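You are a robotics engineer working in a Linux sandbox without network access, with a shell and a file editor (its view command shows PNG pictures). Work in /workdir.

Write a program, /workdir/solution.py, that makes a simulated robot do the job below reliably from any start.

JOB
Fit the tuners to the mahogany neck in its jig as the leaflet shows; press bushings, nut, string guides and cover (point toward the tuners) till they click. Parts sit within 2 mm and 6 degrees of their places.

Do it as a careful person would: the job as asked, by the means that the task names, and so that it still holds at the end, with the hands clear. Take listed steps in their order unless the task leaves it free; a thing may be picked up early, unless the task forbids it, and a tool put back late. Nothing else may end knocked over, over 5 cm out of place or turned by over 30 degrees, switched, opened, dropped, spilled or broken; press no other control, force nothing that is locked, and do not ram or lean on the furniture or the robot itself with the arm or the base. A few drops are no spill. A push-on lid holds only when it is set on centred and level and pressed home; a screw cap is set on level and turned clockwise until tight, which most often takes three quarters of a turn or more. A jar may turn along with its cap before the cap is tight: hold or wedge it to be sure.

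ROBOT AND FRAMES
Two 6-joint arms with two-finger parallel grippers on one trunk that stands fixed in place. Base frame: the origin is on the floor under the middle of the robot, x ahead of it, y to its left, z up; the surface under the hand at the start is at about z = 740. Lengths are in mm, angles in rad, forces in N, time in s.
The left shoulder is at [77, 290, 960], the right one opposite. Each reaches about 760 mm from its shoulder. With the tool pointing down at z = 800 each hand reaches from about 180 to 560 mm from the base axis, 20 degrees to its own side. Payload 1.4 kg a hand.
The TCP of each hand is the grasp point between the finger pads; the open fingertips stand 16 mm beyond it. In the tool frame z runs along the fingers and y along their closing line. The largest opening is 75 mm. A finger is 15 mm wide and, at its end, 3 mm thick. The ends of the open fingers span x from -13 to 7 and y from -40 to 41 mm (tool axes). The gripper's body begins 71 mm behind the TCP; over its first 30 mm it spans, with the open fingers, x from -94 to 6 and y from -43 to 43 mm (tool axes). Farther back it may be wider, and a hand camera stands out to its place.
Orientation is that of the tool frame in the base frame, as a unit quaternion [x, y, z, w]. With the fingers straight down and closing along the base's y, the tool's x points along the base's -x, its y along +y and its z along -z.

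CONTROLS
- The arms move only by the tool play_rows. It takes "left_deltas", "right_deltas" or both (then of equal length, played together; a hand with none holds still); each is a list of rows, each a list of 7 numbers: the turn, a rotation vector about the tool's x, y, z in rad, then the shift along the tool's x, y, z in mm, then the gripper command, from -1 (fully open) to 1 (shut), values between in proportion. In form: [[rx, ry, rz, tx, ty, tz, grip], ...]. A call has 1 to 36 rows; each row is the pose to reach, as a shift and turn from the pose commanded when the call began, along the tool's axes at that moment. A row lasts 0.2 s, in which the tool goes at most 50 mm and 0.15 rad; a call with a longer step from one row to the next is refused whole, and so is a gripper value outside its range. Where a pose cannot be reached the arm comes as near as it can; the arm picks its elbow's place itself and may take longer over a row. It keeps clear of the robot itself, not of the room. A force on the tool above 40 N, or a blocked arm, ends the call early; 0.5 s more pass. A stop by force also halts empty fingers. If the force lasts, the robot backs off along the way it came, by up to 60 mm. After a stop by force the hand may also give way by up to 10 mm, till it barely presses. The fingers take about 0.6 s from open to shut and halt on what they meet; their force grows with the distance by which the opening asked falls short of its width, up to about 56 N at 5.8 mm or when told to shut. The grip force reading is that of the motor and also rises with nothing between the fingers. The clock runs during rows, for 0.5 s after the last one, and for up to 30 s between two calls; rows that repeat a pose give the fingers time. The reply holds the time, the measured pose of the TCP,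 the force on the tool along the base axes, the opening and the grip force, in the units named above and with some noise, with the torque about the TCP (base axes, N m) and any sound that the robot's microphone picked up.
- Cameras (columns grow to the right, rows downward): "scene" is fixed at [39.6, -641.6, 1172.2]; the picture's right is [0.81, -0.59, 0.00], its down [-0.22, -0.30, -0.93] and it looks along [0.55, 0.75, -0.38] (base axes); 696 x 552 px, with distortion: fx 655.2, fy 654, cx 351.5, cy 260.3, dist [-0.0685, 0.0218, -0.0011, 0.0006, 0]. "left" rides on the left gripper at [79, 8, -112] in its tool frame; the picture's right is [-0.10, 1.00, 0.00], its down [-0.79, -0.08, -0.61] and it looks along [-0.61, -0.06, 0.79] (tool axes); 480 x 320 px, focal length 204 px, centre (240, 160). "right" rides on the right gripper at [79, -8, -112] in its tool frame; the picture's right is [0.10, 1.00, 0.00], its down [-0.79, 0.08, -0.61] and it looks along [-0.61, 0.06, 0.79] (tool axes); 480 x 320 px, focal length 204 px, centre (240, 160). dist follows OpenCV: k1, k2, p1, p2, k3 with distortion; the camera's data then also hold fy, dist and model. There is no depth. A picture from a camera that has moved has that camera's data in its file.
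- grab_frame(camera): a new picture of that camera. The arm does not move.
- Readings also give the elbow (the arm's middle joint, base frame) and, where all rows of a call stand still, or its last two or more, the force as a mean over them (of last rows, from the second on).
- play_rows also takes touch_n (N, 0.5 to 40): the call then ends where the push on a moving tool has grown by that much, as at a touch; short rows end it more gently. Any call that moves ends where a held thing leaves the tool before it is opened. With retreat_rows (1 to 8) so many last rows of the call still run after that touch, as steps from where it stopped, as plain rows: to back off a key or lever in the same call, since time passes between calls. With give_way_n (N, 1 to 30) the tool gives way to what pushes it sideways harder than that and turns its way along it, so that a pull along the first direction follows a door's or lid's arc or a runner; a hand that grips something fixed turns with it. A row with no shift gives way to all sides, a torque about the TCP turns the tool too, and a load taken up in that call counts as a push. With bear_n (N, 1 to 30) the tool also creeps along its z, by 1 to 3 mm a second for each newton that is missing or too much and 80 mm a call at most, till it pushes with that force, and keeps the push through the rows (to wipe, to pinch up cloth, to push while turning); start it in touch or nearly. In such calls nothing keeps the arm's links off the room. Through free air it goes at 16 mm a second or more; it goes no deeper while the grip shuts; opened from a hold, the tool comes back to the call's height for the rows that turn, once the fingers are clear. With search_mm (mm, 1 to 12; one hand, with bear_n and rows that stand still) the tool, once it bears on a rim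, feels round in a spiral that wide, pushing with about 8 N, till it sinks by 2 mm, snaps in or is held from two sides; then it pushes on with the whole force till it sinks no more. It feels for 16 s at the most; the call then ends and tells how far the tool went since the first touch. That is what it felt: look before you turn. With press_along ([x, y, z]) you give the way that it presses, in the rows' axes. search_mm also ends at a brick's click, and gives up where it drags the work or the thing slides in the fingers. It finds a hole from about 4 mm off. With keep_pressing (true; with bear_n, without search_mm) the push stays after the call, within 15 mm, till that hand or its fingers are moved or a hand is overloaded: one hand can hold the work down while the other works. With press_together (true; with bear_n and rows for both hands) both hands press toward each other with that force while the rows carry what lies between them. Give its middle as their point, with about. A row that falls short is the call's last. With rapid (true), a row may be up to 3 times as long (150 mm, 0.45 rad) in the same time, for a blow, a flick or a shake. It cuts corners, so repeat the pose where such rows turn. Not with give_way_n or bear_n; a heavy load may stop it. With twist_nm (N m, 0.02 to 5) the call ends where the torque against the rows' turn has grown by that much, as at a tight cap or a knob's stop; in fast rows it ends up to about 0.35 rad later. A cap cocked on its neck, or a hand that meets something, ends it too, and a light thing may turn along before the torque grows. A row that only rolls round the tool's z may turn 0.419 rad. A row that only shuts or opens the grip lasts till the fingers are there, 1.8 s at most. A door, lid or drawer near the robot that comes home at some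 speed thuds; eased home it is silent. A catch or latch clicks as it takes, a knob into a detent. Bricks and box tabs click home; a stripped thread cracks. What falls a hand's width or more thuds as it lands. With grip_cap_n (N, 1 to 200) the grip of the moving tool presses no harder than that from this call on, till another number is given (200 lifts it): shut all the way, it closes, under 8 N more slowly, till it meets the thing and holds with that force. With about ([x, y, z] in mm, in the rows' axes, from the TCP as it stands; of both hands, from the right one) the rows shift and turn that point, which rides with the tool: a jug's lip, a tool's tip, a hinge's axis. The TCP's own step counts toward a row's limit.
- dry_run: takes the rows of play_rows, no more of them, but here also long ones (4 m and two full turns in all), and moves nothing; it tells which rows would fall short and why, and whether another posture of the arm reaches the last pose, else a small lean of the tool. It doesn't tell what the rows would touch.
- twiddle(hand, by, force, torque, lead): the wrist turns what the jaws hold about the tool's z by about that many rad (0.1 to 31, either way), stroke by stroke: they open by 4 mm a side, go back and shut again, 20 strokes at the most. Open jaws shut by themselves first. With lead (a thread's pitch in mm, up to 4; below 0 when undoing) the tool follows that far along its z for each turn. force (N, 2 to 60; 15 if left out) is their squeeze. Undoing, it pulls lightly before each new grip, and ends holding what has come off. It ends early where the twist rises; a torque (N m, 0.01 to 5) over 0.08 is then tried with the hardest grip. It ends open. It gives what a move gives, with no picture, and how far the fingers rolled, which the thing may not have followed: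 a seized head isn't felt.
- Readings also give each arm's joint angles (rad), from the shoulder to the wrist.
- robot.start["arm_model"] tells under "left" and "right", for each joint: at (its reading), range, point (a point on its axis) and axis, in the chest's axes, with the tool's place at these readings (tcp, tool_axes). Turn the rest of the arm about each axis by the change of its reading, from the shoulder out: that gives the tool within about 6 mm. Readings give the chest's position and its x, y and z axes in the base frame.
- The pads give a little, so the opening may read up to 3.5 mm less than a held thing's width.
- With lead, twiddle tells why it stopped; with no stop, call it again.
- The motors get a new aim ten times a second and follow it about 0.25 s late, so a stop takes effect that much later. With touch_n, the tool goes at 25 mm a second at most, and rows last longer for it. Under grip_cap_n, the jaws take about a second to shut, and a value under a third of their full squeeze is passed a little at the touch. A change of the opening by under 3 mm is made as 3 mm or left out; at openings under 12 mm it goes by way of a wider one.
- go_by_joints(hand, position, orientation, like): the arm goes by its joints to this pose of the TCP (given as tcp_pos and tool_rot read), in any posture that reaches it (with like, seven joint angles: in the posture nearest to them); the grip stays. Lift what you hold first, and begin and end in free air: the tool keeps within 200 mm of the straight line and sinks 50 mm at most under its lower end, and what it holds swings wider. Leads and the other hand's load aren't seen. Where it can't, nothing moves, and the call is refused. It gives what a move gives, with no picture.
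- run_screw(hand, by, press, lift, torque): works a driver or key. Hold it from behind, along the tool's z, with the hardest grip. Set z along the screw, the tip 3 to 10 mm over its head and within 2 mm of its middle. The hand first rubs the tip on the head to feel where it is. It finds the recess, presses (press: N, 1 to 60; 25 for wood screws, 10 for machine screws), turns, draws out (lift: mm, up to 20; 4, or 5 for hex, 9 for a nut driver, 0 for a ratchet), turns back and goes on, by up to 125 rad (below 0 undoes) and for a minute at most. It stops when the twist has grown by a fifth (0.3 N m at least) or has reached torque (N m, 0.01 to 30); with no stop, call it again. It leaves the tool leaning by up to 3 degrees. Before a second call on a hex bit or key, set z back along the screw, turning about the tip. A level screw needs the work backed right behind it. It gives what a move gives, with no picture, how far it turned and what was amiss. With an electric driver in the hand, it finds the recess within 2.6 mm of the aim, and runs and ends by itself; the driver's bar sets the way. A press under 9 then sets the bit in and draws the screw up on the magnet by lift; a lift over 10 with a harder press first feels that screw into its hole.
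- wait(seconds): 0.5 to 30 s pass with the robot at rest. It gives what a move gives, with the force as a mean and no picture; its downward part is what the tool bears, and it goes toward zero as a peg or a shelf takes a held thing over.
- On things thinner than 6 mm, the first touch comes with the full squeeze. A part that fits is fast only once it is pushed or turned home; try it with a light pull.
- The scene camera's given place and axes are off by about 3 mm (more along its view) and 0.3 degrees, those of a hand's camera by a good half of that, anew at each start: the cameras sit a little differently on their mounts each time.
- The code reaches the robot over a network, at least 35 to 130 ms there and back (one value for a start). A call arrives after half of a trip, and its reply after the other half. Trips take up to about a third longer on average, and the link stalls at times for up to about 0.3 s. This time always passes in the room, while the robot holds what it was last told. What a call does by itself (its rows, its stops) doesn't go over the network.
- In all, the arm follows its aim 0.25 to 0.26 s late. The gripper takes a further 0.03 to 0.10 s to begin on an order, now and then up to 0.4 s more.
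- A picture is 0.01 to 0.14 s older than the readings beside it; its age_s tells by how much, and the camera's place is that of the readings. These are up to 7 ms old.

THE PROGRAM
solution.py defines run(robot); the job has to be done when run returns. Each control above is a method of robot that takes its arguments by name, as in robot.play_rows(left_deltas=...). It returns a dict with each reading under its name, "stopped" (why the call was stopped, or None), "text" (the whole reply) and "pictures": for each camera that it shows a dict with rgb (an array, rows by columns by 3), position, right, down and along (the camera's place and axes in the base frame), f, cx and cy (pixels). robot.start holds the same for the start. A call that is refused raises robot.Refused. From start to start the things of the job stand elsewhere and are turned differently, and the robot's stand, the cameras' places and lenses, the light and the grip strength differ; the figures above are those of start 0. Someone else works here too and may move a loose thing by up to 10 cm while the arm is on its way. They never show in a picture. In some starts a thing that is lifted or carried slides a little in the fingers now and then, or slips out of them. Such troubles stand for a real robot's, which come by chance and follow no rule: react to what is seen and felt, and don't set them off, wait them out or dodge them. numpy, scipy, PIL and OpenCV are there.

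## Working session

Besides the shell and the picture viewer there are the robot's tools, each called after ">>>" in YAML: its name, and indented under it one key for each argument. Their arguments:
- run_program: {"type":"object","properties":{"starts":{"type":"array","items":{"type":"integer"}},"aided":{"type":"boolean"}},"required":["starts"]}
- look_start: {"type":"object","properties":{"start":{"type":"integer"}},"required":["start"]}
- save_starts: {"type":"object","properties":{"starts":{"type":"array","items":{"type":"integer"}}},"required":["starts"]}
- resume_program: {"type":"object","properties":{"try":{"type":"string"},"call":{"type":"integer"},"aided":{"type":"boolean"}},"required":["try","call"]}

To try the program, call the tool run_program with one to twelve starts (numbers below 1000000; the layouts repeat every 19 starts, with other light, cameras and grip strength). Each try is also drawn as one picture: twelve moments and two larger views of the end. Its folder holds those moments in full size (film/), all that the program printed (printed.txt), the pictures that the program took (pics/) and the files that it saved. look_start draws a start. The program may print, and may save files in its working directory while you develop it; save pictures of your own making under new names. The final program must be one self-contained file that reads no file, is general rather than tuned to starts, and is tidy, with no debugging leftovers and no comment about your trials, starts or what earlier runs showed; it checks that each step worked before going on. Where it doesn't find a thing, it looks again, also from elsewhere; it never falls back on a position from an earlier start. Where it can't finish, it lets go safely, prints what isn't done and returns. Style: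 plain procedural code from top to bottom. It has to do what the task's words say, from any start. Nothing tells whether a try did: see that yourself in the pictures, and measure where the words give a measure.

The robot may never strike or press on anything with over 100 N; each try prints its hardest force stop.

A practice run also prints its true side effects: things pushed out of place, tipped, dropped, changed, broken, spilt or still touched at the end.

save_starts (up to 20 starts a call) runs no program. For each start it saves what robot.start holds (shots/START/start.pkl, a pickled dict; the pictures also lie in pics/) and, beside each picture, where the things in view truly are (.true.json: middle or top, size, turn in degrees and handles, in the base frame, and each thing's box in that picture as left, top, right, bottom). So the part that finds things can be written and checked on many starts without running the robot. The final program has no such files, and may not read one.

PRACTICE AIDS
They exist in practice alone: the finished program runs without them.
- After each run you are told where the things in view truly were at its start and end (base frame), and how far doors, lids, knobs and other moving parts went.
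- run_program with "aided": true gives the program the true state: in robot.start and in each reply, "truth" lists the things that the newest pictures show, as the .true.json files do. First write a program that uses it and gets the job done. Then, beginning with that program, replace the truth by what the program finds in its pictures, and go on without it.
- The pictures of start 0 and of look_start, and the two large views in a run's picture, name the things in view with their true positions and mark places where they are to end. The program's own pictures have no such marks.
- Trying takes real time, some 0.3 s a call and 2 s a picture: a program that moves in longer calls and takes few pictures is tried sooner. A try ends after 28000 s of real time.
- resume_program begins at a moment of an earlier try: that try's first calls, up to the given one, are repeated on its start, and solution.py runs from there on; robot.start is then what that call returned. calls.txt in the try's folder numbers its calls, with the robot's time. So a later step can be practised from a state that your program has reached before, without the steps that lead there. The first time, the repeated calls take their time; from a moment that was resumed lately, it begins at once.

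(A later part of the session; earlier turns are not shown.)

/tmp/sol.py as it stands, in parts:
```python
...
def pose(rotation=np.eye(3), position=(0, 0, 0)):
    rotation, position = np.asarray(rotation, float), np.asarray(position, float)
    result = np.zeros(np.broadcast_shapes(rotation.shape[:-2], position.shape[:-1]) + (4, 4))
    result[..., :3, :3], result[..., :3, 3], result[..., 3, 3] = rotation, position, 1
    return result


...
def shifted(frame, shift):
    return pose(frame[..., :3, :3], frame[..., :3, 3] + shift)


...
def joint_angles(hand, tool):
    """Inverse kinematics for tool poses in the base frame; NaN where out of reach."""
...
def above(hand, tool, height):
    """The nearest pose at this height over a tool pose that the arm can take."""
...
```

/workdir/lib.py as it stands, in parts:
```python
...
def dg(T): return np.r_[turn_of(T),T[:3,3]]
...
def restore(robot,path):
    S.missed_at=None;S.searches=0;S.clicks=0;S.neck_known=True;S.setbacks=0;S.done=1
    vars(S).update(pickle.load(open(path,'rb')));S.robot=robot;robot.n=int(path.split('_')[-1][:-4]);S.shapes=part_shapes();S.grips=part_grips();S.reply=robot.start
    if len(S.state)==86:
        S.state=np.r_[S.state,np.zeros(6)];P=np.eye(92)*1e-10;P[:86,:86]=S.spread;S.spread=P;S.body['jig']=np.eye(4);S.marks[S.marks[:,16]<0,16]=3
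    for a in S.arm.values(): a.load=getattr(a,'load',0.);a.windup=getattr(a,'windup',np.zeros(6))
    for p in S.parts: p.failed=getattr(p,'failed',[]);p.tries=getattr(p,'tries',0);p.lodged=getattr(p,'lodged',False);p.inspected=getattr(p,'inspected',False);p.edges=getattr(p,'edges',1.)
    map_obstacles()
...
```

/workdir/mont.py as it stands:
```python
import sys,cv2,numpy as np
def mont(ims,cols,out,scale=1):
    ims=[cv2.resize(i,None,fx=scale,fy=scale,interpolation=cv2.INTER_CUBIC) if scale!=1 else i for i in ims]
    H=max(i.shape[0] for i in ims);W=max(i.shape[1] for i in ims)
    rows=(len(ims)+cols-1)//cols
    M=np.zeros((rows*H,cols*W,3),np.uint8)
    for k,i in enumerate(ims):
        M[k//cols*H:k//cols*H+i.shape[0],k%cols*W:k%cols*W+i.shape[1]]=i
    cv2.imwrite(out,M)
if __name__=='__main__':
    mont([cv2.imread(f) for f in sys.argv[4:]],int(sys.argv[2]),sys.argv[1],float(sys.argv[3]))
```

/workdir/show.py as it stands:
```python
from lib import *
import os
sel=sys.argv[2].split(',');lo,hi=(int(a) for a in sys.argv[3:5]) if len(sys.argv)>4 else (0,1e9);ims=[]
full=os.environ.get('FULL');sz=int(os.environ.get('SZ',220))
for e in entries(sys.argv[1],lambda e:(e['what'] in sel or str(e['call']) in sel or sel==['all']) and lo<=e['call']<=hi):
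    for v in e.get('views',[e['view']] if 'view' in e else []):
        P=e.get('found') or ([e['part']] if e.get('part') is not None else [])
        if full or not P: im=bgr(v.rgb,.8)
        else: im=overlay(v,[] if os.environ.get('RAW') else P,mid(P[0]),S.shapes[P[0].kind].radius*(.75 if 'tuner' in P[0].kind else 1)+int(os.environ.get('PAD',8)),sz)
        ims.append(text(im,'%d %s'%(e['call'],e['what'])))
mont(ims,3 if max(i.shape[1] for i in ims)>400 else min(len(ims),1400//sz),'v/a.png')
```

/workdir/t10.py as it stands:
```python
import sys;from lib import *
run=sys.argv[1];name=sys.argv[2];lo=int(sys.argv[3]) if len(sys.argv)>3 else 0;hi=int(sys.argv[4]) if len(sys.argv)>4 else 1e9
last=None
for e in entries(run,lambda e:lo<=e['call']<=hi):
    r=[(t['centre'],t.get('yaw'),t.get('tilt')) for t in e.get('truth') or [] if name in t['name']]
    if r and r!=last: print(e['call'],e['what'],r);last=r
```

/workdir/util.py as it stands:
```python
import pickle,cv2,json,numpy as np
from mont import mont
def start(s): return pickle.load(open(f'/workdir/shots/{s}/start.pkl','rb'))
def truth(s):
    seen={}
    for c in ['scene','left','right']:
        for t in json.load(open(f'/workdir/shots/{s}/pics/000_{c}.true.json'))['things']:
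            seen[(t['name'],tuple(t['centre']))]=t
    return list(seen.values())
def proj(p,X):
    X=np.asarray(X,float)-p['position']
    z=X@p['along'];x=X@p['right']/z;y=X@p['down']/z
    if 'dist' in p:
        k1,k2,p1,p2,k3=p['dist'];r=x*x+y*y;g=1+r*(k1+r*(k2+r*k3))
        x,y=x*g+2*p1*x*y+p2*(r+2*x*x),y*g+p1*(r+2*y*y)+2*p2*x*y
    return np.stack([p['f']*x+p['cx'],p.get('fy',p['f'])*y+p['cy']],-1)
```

View /workdir/v/a.png

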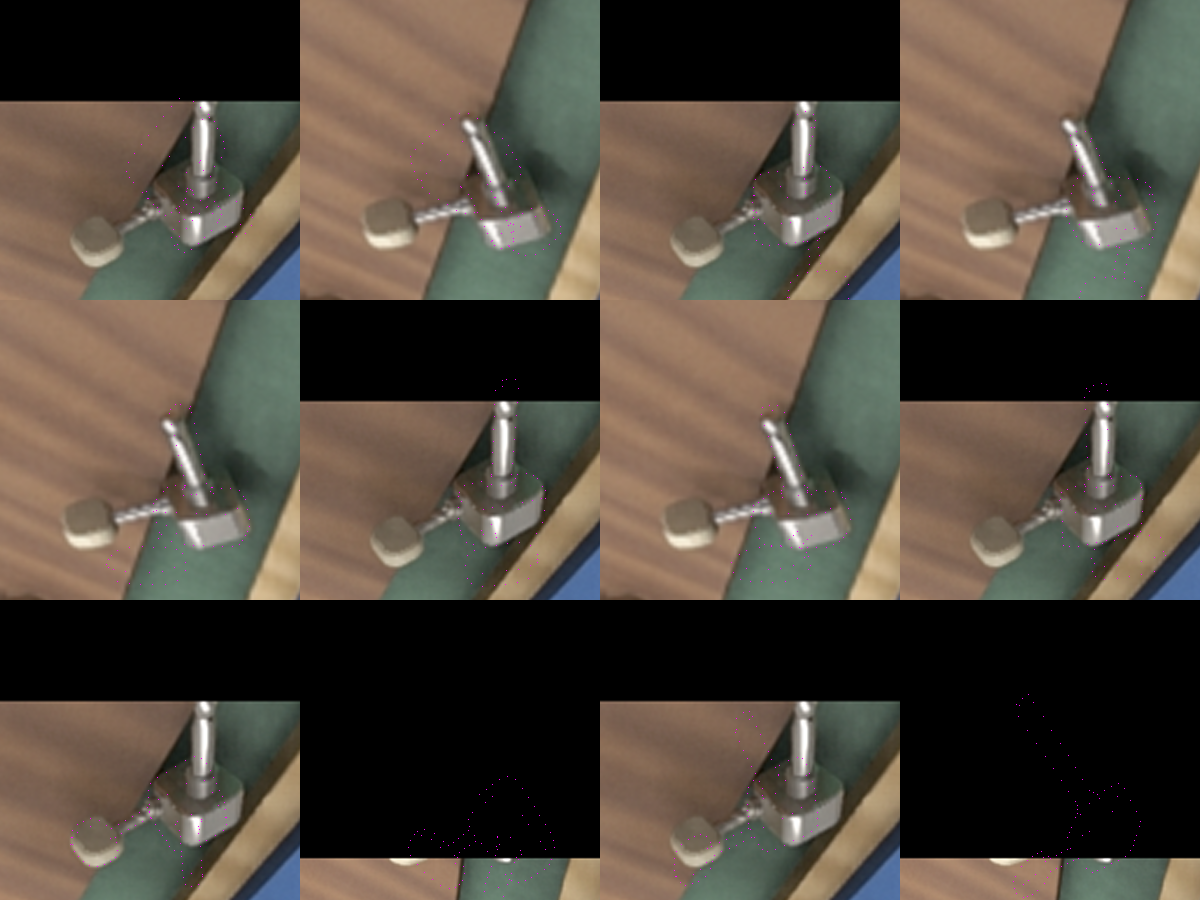

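```bash
cd /workdir && grep -v 'nudge\|settle\| tap' runs/051_start2/log.txt | awk '$1>255' | cut -c1-210 | sed 's/other=.*//; s/views=[^ ]* //' | head -62; grep -h -B1 "lost" runs/051_start3/log.txt runs/047_start*/log.txt | cut -c1-150
```

```text
265 inspect part=<far tuner [ 118.1 -253.7  749. ] t0 c0.41 e0.20> found=<near tuner [ 114.8 -250.1  749.6] t1 c0.83 e0.45>
265 setback trouble=the far tuner isn't where it was
272 measure part=<far tuner [ 18.3  39.8 765.1] t14 c-0.59 e0.12> off=[ 2.5 13.4  3.7 -2.7 -0.2  5.8]
279 inspect part=<far tuner [-135.  -239.   747.6] t12 c0.85 e0.42> found=<far tuner [-135.2 -238.4  747.9] t15 c0.85 e0.30>
281 plan move=hand=right width=5.80 direct=True cost=0.45
285 before view=m149/20 part=<far tuner [-135.3 -238.2  747.9] t15 c0.77 e0.45> change=[ 0.  -0.  -0.1 -0.1  0.3  0. ]
289 shut miss=[ 0.1 -0.1  0.  -0.3  0.2 -0.2] width=4.70
297 held view=m241/17 part=<far tuner [ 23.2  38.8 775.7] t7 c0.67 e0.47> change=[-3.2 -5.3 -1.3  2.7 -2.3  3.5] slid=True 
313 sink z=4.16
324 sink z=4.28
330 sink z=3.56
334 sink z=3.72
340 sink z=3.52
364 sink z=3.90
429 setback trouble=the far tuner won't go into its place
436 held view=m132/0 part=<far tuner [  59.3 -167.6  759.6] t1 c0.83 e0.46> change=[-0.3  0.1 -4.9 -0.5 -1.4 -0. ] slid=False 
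440 aside off=[-1.3  0.3  0.6  0.7 -2.1  6. ] part=<far tuner [  61.5 -166.1  749. ] t0 c0.00 e0.00>
450 measure part=<far tuner [ 20.1  39.2 759.7] t12 c-0.01 e0.03> off=[-0.6 12.   1.4 -1.  -0.7  0.4]
456 inspect part=<far tuner [  62.2 -168.1  755. ] t1 c0.00 e1.00> found=<far tuner [  99.3 -137.1  749.2] t0 c0.77 e0.40>
458 plan move=hand=right width=5.80 direct=True cost=0.00
462 before view=m131/0 part=<far tuner [  98.5 -137.2  749.2] t0 c0.80 e0.42> change=[ 0.1  0.   1.6 -0.8 -0.1 -0. ]
468 shut miss=[-0.3  0.2  0.1  0.2 -0.9 -1.1] width=4.70
475 held view=m99/15 part=<far tuner [ 21.   39.1 770.4] t0 c0.84 e0.45> change=[ 0.4  0.4 -0.6 -0.6  0.2 -0.9] slid=False 
480 sink z=-0.52
489 measure part=<far tuner [ 19.   39.7 761.4] t15 c0.34 e0.15> off=[ 2.4 15.1  1.9 -2.1 -0.2  2.1]
502 measure part=<far tuner [ 19.2  39.2 760.2] t15 c0.39 e0.11> off=[ 1.1 15.3  2.6 -1.9 -0.8  0.9]
502 setback trouble=the far tuner doesn't sit in its place
509 measure part=<far tuner [ 19.3  38.9 758.5] t14 c0.41 e0.16> off=[-0.1 13.6  3.1 -1.7 -1.  -0.8]
515 inspect part=<far tuner [ 19.   39.7 761.4] t15 c0.00 e1.00> found=<far tuner [-19.   -7.1 765.1] t0 c0.59 e0.20>
517 plan move=hand=right width=5.80 direct=True cost=0.00
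521 before view=m238/138 part=<far tuner [-20.9  -7.4 765.1] t0 c0.80 e0.35> change=[-0.1  0.2 -0.7 -1.9 -0.3 -0. ]
525 shut miss=[ 0.2  0.5 -0.1 -0.7 -0.7 -0.2] width=4.70
533 held view=m215/126 part=<far tuner [ 21.4  40.2 780.3] t0 c0.91 e0.41> change=[ 0.3  0.2 -0.7  0.1  0.5 -2.2] slid=False 
539   >> play_rows stopped in row 1 (right hand): the force on the tool passed its limit at 40 N (the readings are from after the stop); the commanded pose is now the measured one
539 sink z=-22.15
550 measure part=<far tuner [ 18.4  39.9 760.3] t11 c0.25 e0.13> off=[-0.2 10.9  1.6 -2.5 -0.   1. ]
563 measure part=<far tuner [ 19.8  41.1 759.4] t11 c0.21 e0.11> off=[ 2.2 10.4 -0.1 -1.2  1.2  0.1]
563 setback trouble=the far tuner doesn't sit in its place
570 measure part=<far tuner [ 19.2  40.2 759.2] t10 c0.21 e0.10> off=[ 0.6  9.9  0.6 -1.6  0.3 -0.1]
576 inspect part=<far tuner [ 18.4  39.9 760.3] t11 c0.00 e1.00> found=<far tuner [ 21.9  28.3 771.8] t34 c0.41 e0.19>
578 plan move=hand=right width=5.80 direct=True cost=0.43
582 before view=m137/84 part=<far tuner [ 19.2  28.4 771.8] t34 c0.42 e0.17> change=[-0.1 -0.  -0.5 -2.7  0.1 -0. ]
594 shut miss=[-0.  -0.6 -0.  -1.5  1.   0. ] width=0.00
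594 lost width=0.00 at=[ 35.5  25.6 802.7]
594 setback trouble=the far tuner isn't in the fingers as it should be
615 recount found=<far tuner [ 37.1 -55.9 759.8] t32 c0.56 e0.20>,<far tuner [-26.5 -44.1 766.7] t9 c0.81 e0.47>,<guide [  2.1 -15.4 766.8] t73 c0.68 e0.18>,<guide [  8.
622 measure part=<far tuner [ 19.5  39.3 759.1] t13 c0.23 e0.12> off=[-1.9 12.4  0.8 -1.3 -0.6 -0.2]
628 inspect part=<far tuner [-26.5 -44.1 766.7] t9 c0.81 e0.47> found=<far tuner [-25.9 -47.1 765. ] t0 c0.67 e0.26>
630 plan move=hand=right width=5.80 direct=True cost=2.60
634 before view=m196/85 part=<far tuner [-26.3 -44.8 765. ] t1 c0.59 e0.28> change=[ 0.1  0.3 -0.3 -0.4  2.3  0. ]
641 shut miss=[ 0.2 -1.  -0.4  0.4 -0.8 -0.3] width=4.40
649 held view=m202/105 part=<far tuner [ 23.6  37.4 776. ] t4 c0.88 e0.53> change=[-3.8 -0.6  8.3  0.9 -3.4 -5.9] slid=True 
655 sink z=-8.25
666 measure part=<far tuner [ 18.8  38.7 760.4] t11 c0.13 e0.09> off=[-1.4 10.7  4.1 -2.  -1.2  1.1]
679 measure part=<far tuner [ 19.1  39.3 760.7] t12 c0.17 e0.10> off=[-1.2 11.8 -0.  -1.6 -0.6  1.4]
679 setback trouble=the far tuner doesn't sit in its place
686 measure part=<far tuner [ 17.4  38.6 765.6] t13 c0.21 e0.08> off=[-2.4 12.8  2.5 -3.3 -1.3  6.3]
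692 inspect part=<far tuner [ 20.3  40.3 759.3] t1 c0.00 e1.00> found=
692 setback trouble=the far tuner isn't where it was
711 recount found=<guide [-49.1  59.9 755.5] t73 c0.65 e0.18>,<guide [ 33.3  77.6 755.8] t73 c0.67 e0.12>,<guide [ 17.3 -62.5 765.5] t23 c0.68 e0.36>,<guide [177.6 -15. 
718 measure part=<far tuner [ 19.   39.7 760.8] t13 c0.17 e0.09> off=[-0.2 12.5  1.8 -1.6 -0.2  1.5]
726 inspect part=<far tuner [ 37.1 -55.9 759.8] t32 c0.56 e0.20> found=
1517 shut miss=[ 0.2  0.1 -0.3  0.7  0.2 -1. ] width=13.10
1517 lost width=13.10 at=[-179.4  292.3  760.2]
--
1578 shut miss=[-0.2  0.1 -0.2 -0.   0.5 -0.2] width=12.90
1578 lost width=12.90 at=[-178.6  284.1  760.6]
--
370 shut miss=[0.5 0.3 0.1 1.1 0.2 0.1] width=4.60
371 lost width=0.00 at=[ 148.4 -155.8  803.8]
```

```bash
cd /workdir && python t10.py 051_start2 bass 285 545 | cut -c1-140 | awk 'NR<8 || NR>20'; SZ=230 PAD=14 python show.py 051_start2 before,held 280 540
```

```text
285 before [([189.0, -406.0, 761.0], 96.0, 14), ([378.0, -209.0, 777.0], -89.0, 0), ([378.0, -169.0, 777.0], -88.0, 0)]
289 shut [([188.0, -403.0, 759.0], 95.0, 1), ([378.0, -209.0, 777.0], -89.0, 0), ([378.0, -169.0, 777.0], -88.0, 0)]
297 held [([378.0, -131.0, 787.0], -92.0, 15), ([378.0, -209.0, 777.0], -89.0, 0), ([378.0, -169.0, 777.0], -88.0, 0)]
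302 tap [([384.0, -131.0, 786.0], -91.0, 11), ([378.0, -209.0, 777.0], -89.0, 0), ([378.0, -169.0, 777.0], -88.0, 0)]
307 tap [([385.0, -128.0, 786.0], -90.0, 11), ([378.0, -209.0, 777.0], -89.0, 0), ([378.0, -169.0, 777.0], -88.0, 0)]
312 tap [([387.0, -126.0, 785.0], -87.0, 7), ([378.0, -209.0, 777.0], -89.0, 0), ([378.0, -169.0, 777.0], -88.0, 0)]
313 sink [([387.0, -126.0, 785.0], -86.0, 7), ([378.0, -209.0, 777.0], -89.0, 0), ([378.0, -169.0, 777.0], -88.0, 0)]
364 sink [([381.0, -126.0, 785.0], -85.0, 9), ([378.0, -209.0, 777.0], -89.0, 0), ([378.0, -168.0, 777.0], -88.0, 0)]
369 tap [([381.0, -125.0, 785.0], -85.0, 9), ([378.0, -209.0, 777.0], -89.0, 0), ([378.0, -168.0, 777.0], -88.0, 0)]
374 tap [([380.0, -125.0, 785.0], -85.0, 11), ([378.0, -208.0, 777.0], -89.0, 0), ([378.0, -168.0, 777.0], -88.0, 0)]
379 tap [([381.0, -126.0, 785.0], -84.0, 9), ([378.0, -208.0, 777.0], -89.0, 0), ([378.0, -168.0, 777.0], -88.0, 0)]
384 tap [([381.0, -125.0, 785.0], -85.0, 10), ([378.0, -208.0, 777.0], -89.0, 0), ([378.0, -168.0, 777.0], -88.0, 0)]
389 tap [([381.0, -125.0, 785.0], -85.0, 9), ([378.0, -208.0, 777.0], -89.0, 0), ([378.0, -168.0, 777.0], -88.0, 0)]
399 tap [([380.0, -125.0, 785.0], -85.0, 11), ([378.0, -208.0, 777.0], -89.0, 0), ([378.0, -168.0, 777.0], -88.0, 0)]
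404 tap [([381.0, -126.0, 785.0], -85.0, 9), ([378.0, -208.0, 777.0], -89.0, 0), ([378.0, -168.0, 777.0], -88.0, 0)]
409 tap [([381.0, -125.0, 785.0], -85.0, 9), ([378.0, -208.0, 777.0], -89.0, 0), ([378.0, -168.0, 777.0], -88.0, 0)]
414 tap [([380.0, -125.0, 785.0], -85.0, 10), ([378.0, -208.0, 777.0], -89.0, 0), ([378.0, -168.0, 777.0], -88.0, 0)]
419 tap [([381.0, -126.0, 785.0], -85.0, 9), ([378.0, -208.0, 777.0], -89.0, 0), ([378.0, -168.0, 777.0], -88.0, 0)]
424 tap [([381.0, -125.0, 785.0], -85.0, 10), ([378.0, -208.0, 777.0], -89.0, 0), ([378.0, -168.0, 777.0], -88.0, 0)]
429 tap [([380.0, -126.0, 785.0], -85.0, 10), ([378.0, -208.0, 777.0], -89.0, 0), ([378.0, -168.0, 777.0], -88.0, 0)]
436 held [([402.0, -348.0, 775.0], -168.0, 10), ([332.0, -216.0, 777.0], -95.0, 0), ([335.0, -176.0, 777.0], -95.0, 0)]
440 aside [([406.0, -348.0, 772.0], -163.0, 11), ([332.0, -216.0, 777.0], -95.0, 0), ([335.0, -176.0, 777.0], -95.0, 0)]
450 measure [([405.0, -351.0, 767.0], -163.0, 0), ([332.0, -216.0, 777.0], -95.0, 0), ([335.0, -176.0, 777.0], -95.0, 0)]
456 inspect [([442.0, -320.0, 767.0], -164.0, 0), ([332.0, -216.0, 777.0], -95.0, 0), ([335.0, -176.0, 777.0], -95.0, 0)]
475 held [([378.0, -132.0, 789.0], -88.0, 0), ([332.0, -216.0, 777.0], -95.0, 0), ([335.0, -176.0, 777.0], -95.0, 0)]
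479 tap [([378.0, -129.0, 779.0], -88.0, 1), ([332.0, -216.0, 777.0], -95.0, 0), ([335.0, -176.0, 777.0], -95.0, 0)]
480 sink [([378.0, -129.0, 778.0], -88.0, 1), ([332.0, -216.0, 777.0], -95.0, 0), ([335.0, -176.0, 777.0], -95.0, 0)]
489 measure [([383.0, -130.0, 758.0], -90.0, 0), ([332.0, -216.0, 777.0], -95.0, 0), ([335.0, -176.0, 777.0], -95.0, 0)]
525 shut [([383.0, -130.0, 758.0], -90.0, 0), ([332.0, -216.0, 777.0], -95.0, 0), ([336.0, -176.0, 777.0], -95.0, 1)]
533 held [([384.0, -130.0, 758.0], -90.0, 0), ([332.0, -216.0, 777.0], -95.0, 0), ([379.0, -128.0, 795.0], -90.0, 0)]
538 tap [([386.0, -131.0, 758.0], -91.0, 1), ([332.0, -216.0, 777.0], -95.0, 0), ([387.0, -119.0, 793.0], -107.0, 20)]
539 sink [([391.0, -227.0, 758.0], -99.0, 0), ([332.0, -216.0, 777.0], -95.0, 0), ([388.0, -119.0, 759.0], -104.0, 2)]
```

View /workdir/v/a.png

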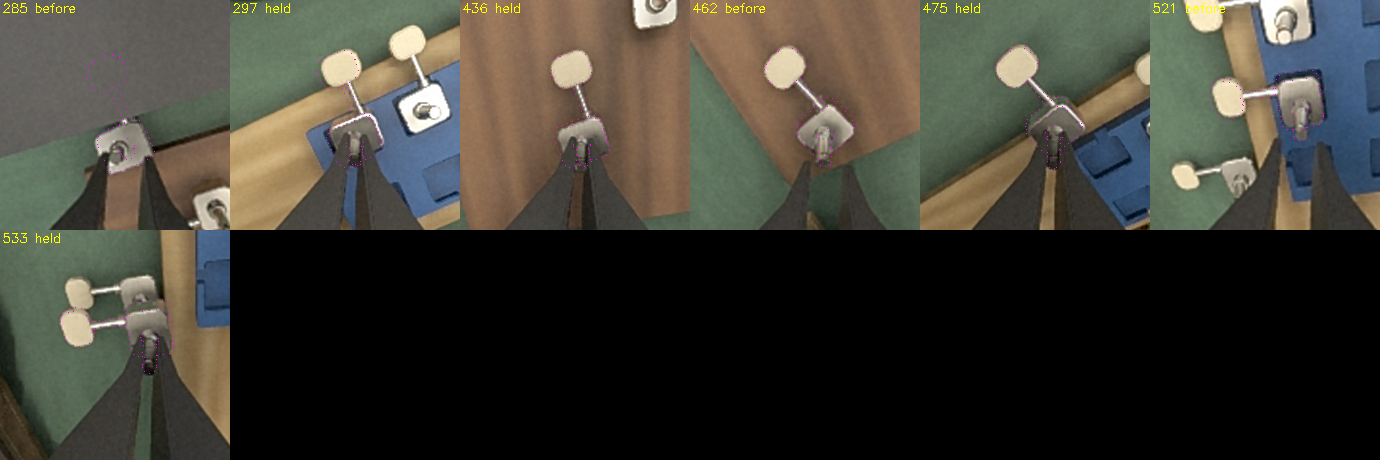

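```bash
cd /workdir && sed -n 428,437p runs/051_start2/calls.txt | cut -c1-420; awk '$1>=424 && $1<=436' runs/051_start2/log.txt | cut -c1-200; ls runs/051_start2/pics | awk -F_ '$1>=420 && $1<=440' | tr '\n' ' '
```

```text
428 489.7 s play_rows
429 490.9 s play_rows
430 492.1 s play_rows
431 495.4 s dry_run
432 496.6 s play_rows
433 499.6 s play_rows
434 500.7 s play_rows
435 501.7 s play_rows
436 501.8 s grab_frame
437 503.1 s play_rows
424 nudge ask=1,22,0,-22,0,2 cmd=1,29,0,-33,0,4 got=7,14,-7,3,13,8
424 settle miss=[ 0.1  2.  -4.8] across=0 q3=2.13
424 tap aim=[1.2 2.1 0. ] off=[1.1 0.1 5.5]
425 nudge ask=0,-26,28,-15,-10,-5 cmd=6,-50,36,8,-9,-6 got=1,-17,23,-17,0,-2
425 settle miss=[-1.5 -0.5  0.1] across=0.70 q3=2.15
426 nudge ask=-7,-12,12,-7,-15,-9 cmd=-12,-12,12,-7,-15,-9 got=-7,-12,19,-28,-6,-8
426 settle miss=[-1.7 -1.1 -0.3] across=0.70 q3=2.17
427 nudge ask=-5,-3,0,9,-12,-4 cmd=-5,-3,0,20,-12,-4 got=-3,-2,-2,5,-7,-7
427 settle miss=[-2.1 -1.  -0.3] across=0.70 q3=2.17
428 nudge ask=-2,-2,0,9,-7,3 cmd=-2,-2,0,9,-7,11 got=-3,0,-5,5,-5,0
428 settle miss=[-2.5 -0.9 -0.2] across=0.70 q3=2.16
429 nudge ask=0,18,7,-17,-5,2 cmd=0,35,7,-27,-5,2 got=0,9,11,-7,0,3
429 settle miss=[ 0.6  1.2 -3.1] across=0 q3=2.17
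429 tap aim=[-2.3 -0.7  0. ] off=[-2.9 -1.9  3.8]
429 setback trouble=the far tuner won't go into its place
435 nudge ask=8,19,0,-20,2,5 cmd=14,19,0,-20,2,5 got=14,25,2,-19,6,10
435 settle miss=[1.7 0.1 1.4] across=2 q3=1.74
436 held view=m132/0 part=<far tuner [  59.3 -167.6  759.6] t1 c0.83 e0.46> change=[-0.3  0.1 -4.9 -0.5 -1.4 -0. ] slid=False other=(np.float64(0.46), np.float64(0.49))
```

```bash
cd /workdir && cat > solution.py <<'E'
import cv2
def run(robot):
    print(robot.start['right_tcp_pos'],robot.start['right_tool_rot'],robot.start['right_ft_force'])
    for c in ('scene','right'):
        r=robot.grab_frame(camera=c)
    print([(t['name'][:9],t['centre'],t['yaw'],t['tilt']) for t in r['truth'] if 'bass' in t['name'] or 'jig' in t['name']])
E
```

```text
(no output)
```

>>> resume_program:
  try: "runs/051_start2"
  call: 430
  aided: true

```text
start 2: the program ran to its end; ended at 492 s after 2 calls; force stops 0; side effects: tn tuner0 is still touched; picture: runs/052_start2/film.png
truly, at the start (base frame, mm): mahogany neck middle [483.0, 54.0, 777.0], turned -89.0 degrees; bass side tuner middle [189.0, -406.0, 761.0], turned 96.0 degrees; bass side tuner middle [268.0, -287.0, 767.0], turned -23.0 degrees; bass side tuner middle [509.0, -311.0, 758.0], turned -26.0 degrees; treble side tuner middle [252.0, -386.0, 767.0], turned -178.0 degrees; treble side tuner middle [345.0, -394.0, 767.0], turned 90.0 degrees; treble side tuner middle [463.0, -431.0, 767.0], turned -159.0 degrees; tuner bushing middle [246.0, 16.0, 744.0], turned -74.0 degrees; tuner bushing middle [247.0, -118.0, 744.0], turned 151.0 degrees; tuner bushing middle [229.0, 106.0, 753.0], turned 141.0 degrees; tuner bushing middle [182.0, -117.0, 746.0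], turned 107.0 degrees; tuner bushing middle [212.0, -167.0, 753.0], turned -90.0 degrees; tuner bushing middle [179.0, -181.0, 744.0], turned -90.0 degrees; bone nut middle [214.0, 244.0, 751.0], turned 86.0 degrees; truss rod cover middle [176.0, 192.0, 746.0], turned -119.0 degrees; string guide middle [243.0, 180.0, 744.0], turned 127.0 degrees
truly, at the end (base frame, mm): mahogany neck middle [483.0, 54.0, 777.0], turned -89.0 degrees; bass side tuner middle [346.0, -134.0, 777.0], turned -91.0 degrees; bass side tuner middle [340.0, -215.0, 777.0], turned -94.0 degrees; bass side tuner middle [343.0, -175.0, 777.0], turned -94.0 degrees; treble side tuner middle [252.0, -386.0, 767.0], turned -178.0 degrees; treble side tuner middle [345.0, -394.0, 767.0], turned 90.0 degrees; treble side tuner middle [463.0, -431.0, 767.0], turned -159.0 degrees; tuner bushing middle [246.0, 16.0, 744.0], turned -74.0 degrees; tuner bushing middle [247.0, -118.0, 744.0], turned 151.0 degrees; tuner bushing middle [229.0, 106.0, 753.0], turned 141.0 degrees; tuner bushing middle [182.0, -117.0, 746.0], turned 107.0 degrees; tuner bushing middle [212.0, -167.0, 753.0], turned -90.0 degrees; tuner bushing middle [179.0, -181.0, 744.0], turned -90.0 degrees; bone nut middle [214.0, 244.0, 751.0], turned 86.0 degrees; truss rod cover middle [176.0, 192.0, 746.0], turned -119.0 degrees; string guide middle [243.0, 180.0, 744.0], turned 127.0 degrees
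[334.1, -141.5, 792.0] [0.966, -0.253, 0.009, 0.06] [1.9, 1.2, -2.2]
[('bass side', [346.0, -134.0, 777.0], -91.0, 4), ('bass side', [340.0, -215.0, 777.0], -94.0, 0), ('bass side', [343.0, -175.0, 777.0], -94.0, 0)]
```

```bash
cd /workdir && ls runs/051_start2 | head -30; ls runs/052_start2/pics; cat > t21.py <<'E'
from lib import *
class R: start=None
restore(R(),'runs/051_start2/ck_255.pkl');del S.robot.n
T=pose(Rotation.from_quat([0.966, -0.253, 0.009, 0.06]).as_matrix(),(366,-126,799))
print(joint_angles('right',T),S.state[ARM_STATE['right']][:6])
tool=shifted(T,-S.origin);hand='right'
print(dg(above(hand,tool,850))-dg(tool))
E
python t21.py
```

```text
calls.txt
ck_131.pkl
ck_255.pkl
ck_86.pkl
film
film.png
log.txt
notes.pkl
notes.pkls
pics
printed.txt
solution.py
472_scene.json
472_scene.png
473_right.json
473_right.png
[ 0.67  0.52  1.94  0.76  1.66 -1.95] [ 0.    0.    0.01 -0.07  0.03 -0.02]
[ 0.  0.  0.  0.  0. 51.]
```

```bash
cd /workdir && sed -n 12,200p src/c_bench.py
```

```text
SURFACES = {"jig": (1, 0, 0, 0.25, -9, -0.1, 9, -0.03, 9, 0), "nest": (-1, 0, 1, -9, 0.35, -9, 9, 9, 9, 0),
            "cork": (1, 0, 0, 0.45, -9, -0.4, 9, 9, 9, 0), "strip": (1, 0, 0, 0.36, -9, -0.8, 9, 9, 0.45, 0),
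            "board": (1, 0, 0, 0.36, -9, -0.8, 9, 9, 0.45, 0), "mahogany": (1, 0, 0, 0.6, -9, -1.1, 9, 9, 0.3, 0),
            "fret": (1, 0, 0, 0.15, -0.2, -0.3, 0.7, 0.4, 9, 0), "rosewood": (0, -1, 0, 0.2, -0.05, -1.7, 0.9, 0.6, -0.3, 1)}

# The neck's frame has its origin under the headstock, midway between the middle post holes.
HEAD_TOP, FINGERBOARD_TOP, NECK_BALANCE, NECK_END = 14.0, 26.0, 255.0, 545.2
POSTS = [(x, y) for y in (-40, 0, 40) for x in (21, -21)]
GUIDE_HOLES = [(19, 70.2), (-19, 70.2)]
CAVITY = (4.0, 63, 85)  # half width, from, to
NUT_EDGE = 105.9
HEAD_SIDE = [(0, -72.2), (38.7, -61), (37.2, -20), (36.7, 20), (36.5, 50), (35, 62), (32.5, 73), (28.7, 83), (24, 93)]


def outline_marks(body, surface, corners, spacing, closed=True):
    """Landmarks along a level outline that has the surface on its left, seen from above."""
    corners, rows = np.array(corners, float), []
    for start, end in zip(corners, np.roll(corners, -1, 0) if closed else corners[1:]):
        count = max(round(length(end - start) / spacing), 1)
        for share in (np.arange(count) + 0.5) / count:
            rows.append(np.r_[start + share * (end - start), unit(end - start), SURFACES[surface],
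                              list(BODY_STATE).index(body)])
    return np.array(rows)


def rectangle(x, y, wide, long, height):
    return [[x + i * wide, y + j * long, height] for i, j in ((-1, -1), (1, -1), (1, 1), (-1, 1))]


def circle(x, y, radius, height, count):
    angles, reach = np.arange(count) * 2 * np.pi / count, radius / np.cos(np.pi / count)
    return np.c_[x + reach * np.cos(angles), y + reach * np.sin(angles), np.full(count, height)]


def bench_marks():
    return np.vstack([outline_marks(body, name, rectangle(*slab), 4 if name == "nest" else 6)
                      for name, (body, *slab) in SLABS.items()])


def neck_half_width(y):
    return 21.5 + (y - NUT_EDGE) * 6 / (NECK_END - NUT_EDGE)


def neck_marks():
    side = [(x, y, HEAD_TOP) for x, y in HEAD_SIDE]
    holes = [circle(x, y, 4.8, HEAD_TOP, 12) for x, y in POSTS] + [circle(x, y, 2.25, HEAD_TOP, 8) for x, y in GUIDE_HOLES]
    holes.append(rectangle(0, (CAVITY[1] + CAVITY[2]) / 2, CAVITY[0], (CAVITY[2] - CAVITY[1]) / 2, HEAD_TOP))
    frets = NUT_EDGE + 610 * (1 - 2 ** (-np.arange(22) / 12))
    marks = [outline_marks("neck", "mahogany", [(-x, y, z) for x, y, z in side[:0:-1]] + side, 5, False)]
    marks += [outline_marks("neck", "mahogany", hole[::-1], 3) for hole in holes]
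    marks += [outline_marks("neck", "fret", [(-15 * k, y - 1.3 * k, FINGERBOARD_TOP + 0.6), (15 * k, y - 1.3 * k, FINGERBOARD_TOP + 0.6)], 8, False)
              for y in frets[1:] for k in (1, -1)]
    marks += [outline_marks("neck", "fret", circle(0, frets[n - 1:n + 1].mean(), 3.5, FINGERBOARD_TOP, 8), 9) for n in (3, 5, 7, 9, 15, 17, 19)]
    marks.append(outline_marks("neck", "rosewood", [(k * neck_half_width(y), y, FINGERBOARD_TOP) for k, y in (
        (1, NUT_EDGE), (1, NECK_END), (-1, NECK_END), (-1, NUT_EDGE))], 7, False))
    return np.vstack(marks)


def expect_body(name, frame, spread, pivot=(0, 0, 0)):
    """Starts over with a body that is thought to lie about here."""
    part = BODY_STATE[name]
    S.body[name], S.state[part], S.spread[part], S.spread[:, part] = frame, 0, 0, 0
    disturb(name, spread, pivot)


def disturb(name, spread, pivot=(0, 0, 0)):
    """Allows that a body may have been turned about a point of it, and shifted, by so much."""
    part, modes = BODY_STATE[name], np.eye(6)
    modes[3:, :3] = np.cross(S.body[name][:3, :3] @ pivot, np.eye(3)).T
    S.spread[part, part] += modes * np.square(spread) @ modes.T


def match_marks(view, camera, points, tangents, marks, reach):
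    """Seeks each landmark across its edge; gives its error in pixels and whether it was found."""
    pixels, normals, _, _ = edge_geometry(camera, points, tangents)
    steps = np.arange(-np.ceil(reach.max()) - 3, np.ceil(reach.max()) + 3.1, 0.5)
    line = pixels[:, None] + normals[:, None] * steps[:, None]
    channel = np.sum(sample(view.rgb, line) * marks[:, None, 6:9], -1)
    tone = np.roll(sample(view.tone, line), 3, 1)
    fall = np.roll(channel, 2, 1) - np.roll(channel, -2, 1)
    good = np.all((tone > marks[:, None, 9:12]) & (tone < marks[:, None, 12:15]), -1) & (fall > 10)
    inner, outer = np.roll(channel, 3, 1), np.roll(channel, -4, 1)
    good &= (inner - outer > 0.2 * np.maximum(abs(inner), abs(outer))) & (abs(steps) <= reach[:, None])
    good &= sample(view.mask, line, cv2.INTER_NEAREST) == 0
    error, merit = best_peaks(fall, good * fall * np.exp(-(steps / reach[:, None]) ** 2), steps)
    return error, merit > 0


def locate(view, widest=9.0):
    """Corrects the camera's pose and the filter by the landmarks in a picture.

    The landmarks that are surest come first; as they pin the pose down, the others come in reach.
    """
    arm, names = S.arm[view.hand], list(BODY_STATE)
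    modes = np.zeros((30, STATE_SIZE))
    modes[:6, ARM_STATE[view.hand]] = error_modes(view.hand, arm.reading, arm.angles, arm.slack)
    modes[6:, 68:] = np.eye(24)
    prior = inverse(modes @ S.spread @ modes.T + 1e-12 * np.eye(30))
    start = true_camera(view.hand, arm.reading, arm.angles, arm.slack)
    hub = (start @ inverse(arm.mount))[:3, 3]
    twists, normal, marks = np.zeros(30), prior, S.marks
    owner = marks[:, 16].astype(int)
    for stage in range(8):
        camera = twisted(start, twists[:6], hub)
        frames = np.array([twisted(S.body[name], twists[6 + 6 * k:12 + 6 * k]) for k, name in enumerate(names)])[owner]
        points = np.einsum("nij,nj->ni", frames[:, :3, :3], marks[:, :3]) + frames[:, :3, 3]
        tangents = np.einsum("nij,nj->ni", frames[:, :3, :3], marks[:, 3:6])
        pixels, _, gain, depth = edge_geometry(camera, points, tangents)
        slopes = np.zeros((len(marks), 30))
        slopes[:, :6] = -np.c_[np.cross(points - hub, gain), gain]
        for k in range(4):
            slopes[:, 6 + 6 * k:12 + 6 * k] = np.c_[np.cross(points - frames[:, :3, 3], gain), gain] * (owner == k)[:, None]
        doubt = np.sqrt(np.sum(slopes @ inverse(normal) * slopes, 1))
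        seen = (depth > 30) & (depth < 480) & np.all((pixels > 3) & (pixels < (476, 316)), 1) & (doubt < widest)
        outward = np.cross(tangents, Z)
        seen &= (np.sum(gain * outward, 1) > 0.25) & (sample(view.mask, pixels, cv2.INTER_NEAREST) == 0)
        seen &= (marks[:, 15] == 0) | (np.sum(outward * (points - camera[:3, 3]), 1) > 0)
        if seen.sum() < 8:
            return view
        reach = np.maximum(3 * doubt[seen], max(5 - stage / 2, 2))
        error, found = match_marks(view, camera, points[seen], tangents[seen], marks[seen], reach)
        slopes, error, scale = slopes[seen][found], error[found], np.maximum(reach[found] / 6, 0.3)
        step = np.zeros(30)
        for _ in range(4):
            weight = (0.02 if stage < 4 else 0.15) / (scale**2 + (error - slopes @ step) ** 2)
            normal = prior + slopes.T * weight @ slopes
            step = np.linalg.solve(normal, slopes.T @ (weight * error) - prior @ twists)
        twists += step
        if stage >= 4 and reach.max() < 4 and abs(slopes @ step).max(initial=0) < 0.3:
            break
    matched = owner[seen][found][abs(error - slopes @ step) < 0.7]
    view.matches, view.neck_matches = len(matched), np.sum(matched == names.index("neck"))
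    if view.matches < 25:
        return view
    spreading = S.spread @ modes.T @ prior
    S.state += spreading @ twists
    S.spread -= spreading @ (inverse(prior) - inverse(normal)) @ spreading.T
    S.spread = (S.spread + S.spread.T) / 2
    for name in names:
        S.body[name], S.state[BODY_STATE[name]] = twisted(S.body[name], S.state[BODY_STATE[name]]), 0
    view.camera = true_camera(view.hand, arm.reading, arm.angles, arm.slack)
    return view


def look(hand):
    return locate(snap(hand))


def nest_in(view):
    """The middle of the blue nest in the bench frame as this view has it, or None."""
    blue = ((view.tone[..., 1] > 0.35) & (view.tone[..., 2] > -1.1) & (view.tone[..., 0] < 0.05)).astype(np.uint8)
    count, labels, stats, _ = cv2.connectedComponentsWithStats(cv2.morphologyEx(blue, cv2.MORPH_OPEN, np.ones((3, 3))))
    if count < 2 or stats[1:, 4].max() < 150:
        return None
    points = on_level(view.camera, np.argwhere(labels == 1 + stats[1:, 4].argmax())[:, ::-1], 762)
    return np.percentile(points, [2, 98], axis=0).mean(0) * [1, 1, 0]


def anchor(view):
    """Ties this arm's errors to the nest, which the view has to show whole."""
    arm, middle = S.arm[view.hand], nest_in(view)
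    if middle is None:
        raise Setback("the nest isn't in view")
    modes = np.zeros((6, STATE_SIZE))
    modes[:, ARM_STATE[view.hand]] = error_modes(view.hand, arm.reading, arm.angles, arm.slack)
    lever = middle + 762 * Z - (view.camera @ inverse(arm.mount))[:3, 3]
    sight = middle + 762 * Z - view.camera[:3, 3]
    slopes = (np.eye(3) - np.outer(sight / sight[2], Z))[:2] @ np.c_[np.cross(np.eye(3), lever).T, np.eye(3)] @ modes
    gain = S.spread @ slopes.T @ inverse(slopes @ S.spread @ slopes.T + 9 * np.eye(2))
    S.state -= gain @ middle[:2]
    S.spread -= gain @ slopes @ S.spread
    return locate(view)


def expect_bench():
    """What is known of the bench before the first look: its layout, but not quite its place."""
    S.marks = bench_marks()
    expect_body("strip", pose(position=(-129.5, 187.5, 0)), [1e-5, 1e-5, 0.02, 7, 7, 0.01])
    expect_body("board", pose(position=(0, -187, 0)), [1e-5, 1e-5, 0.05, 8, 8, 0.01])
    expect_body("neck", pose(position=(132, 0, 0)), [1e-5] * 6)
    expect_body("jig", np.eye(4), [1e-5] * 6)
    for axis in (25, 26):
        both = np.array([axis, axis + 34])
        S.spread[np.ix_(both, both)] += 20.0**2
```

```bash
cd /workdir && ls && wc -l src/*.py
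```

```text
__pycache__
ba0.py
ba1.py
ba2.pkl
ba2.py
ba3.pkl
ba3.py
body48.pkl
build.py
crops.py
dev.py
dims.py
ed.py
exp_body.txt
exp_tuner.py
fing.py
fnd.py
km.pkl
km.py
km2.py
lib.py
mk.py
mont.py
nk.py
o1.txt
o2.txt
pics
plot.py
rec.py
runs
shots
show.py
simarm.py
solution.py
src
src_bak_044
src_bak_047
src_bak_051
start0
t.py
t10.py
t11.py
t12.py
t13.py
t14.py
t15.py
t16.py
t17.py
t18.py
t19.py
t2.py
t20.py
t21.py
t3.py
t4.py
t5.py
t6.py
t7.py
t8.py
t8h.py
t9.py
util.py
v
   228 src/a_base.py
   135 src/b_views.py
   195 src/c_bench.py
   455 src/d_parts.py
   299 src/e_motion.py
   165 src/f_survey.py
   282 src/g_plan.py
   347 src/h_handle.py
    46 src/i_job.py
   182 src/j_neck.py
   107 src/k_fit.py
    83 src/z_run.py
  2524 total
```

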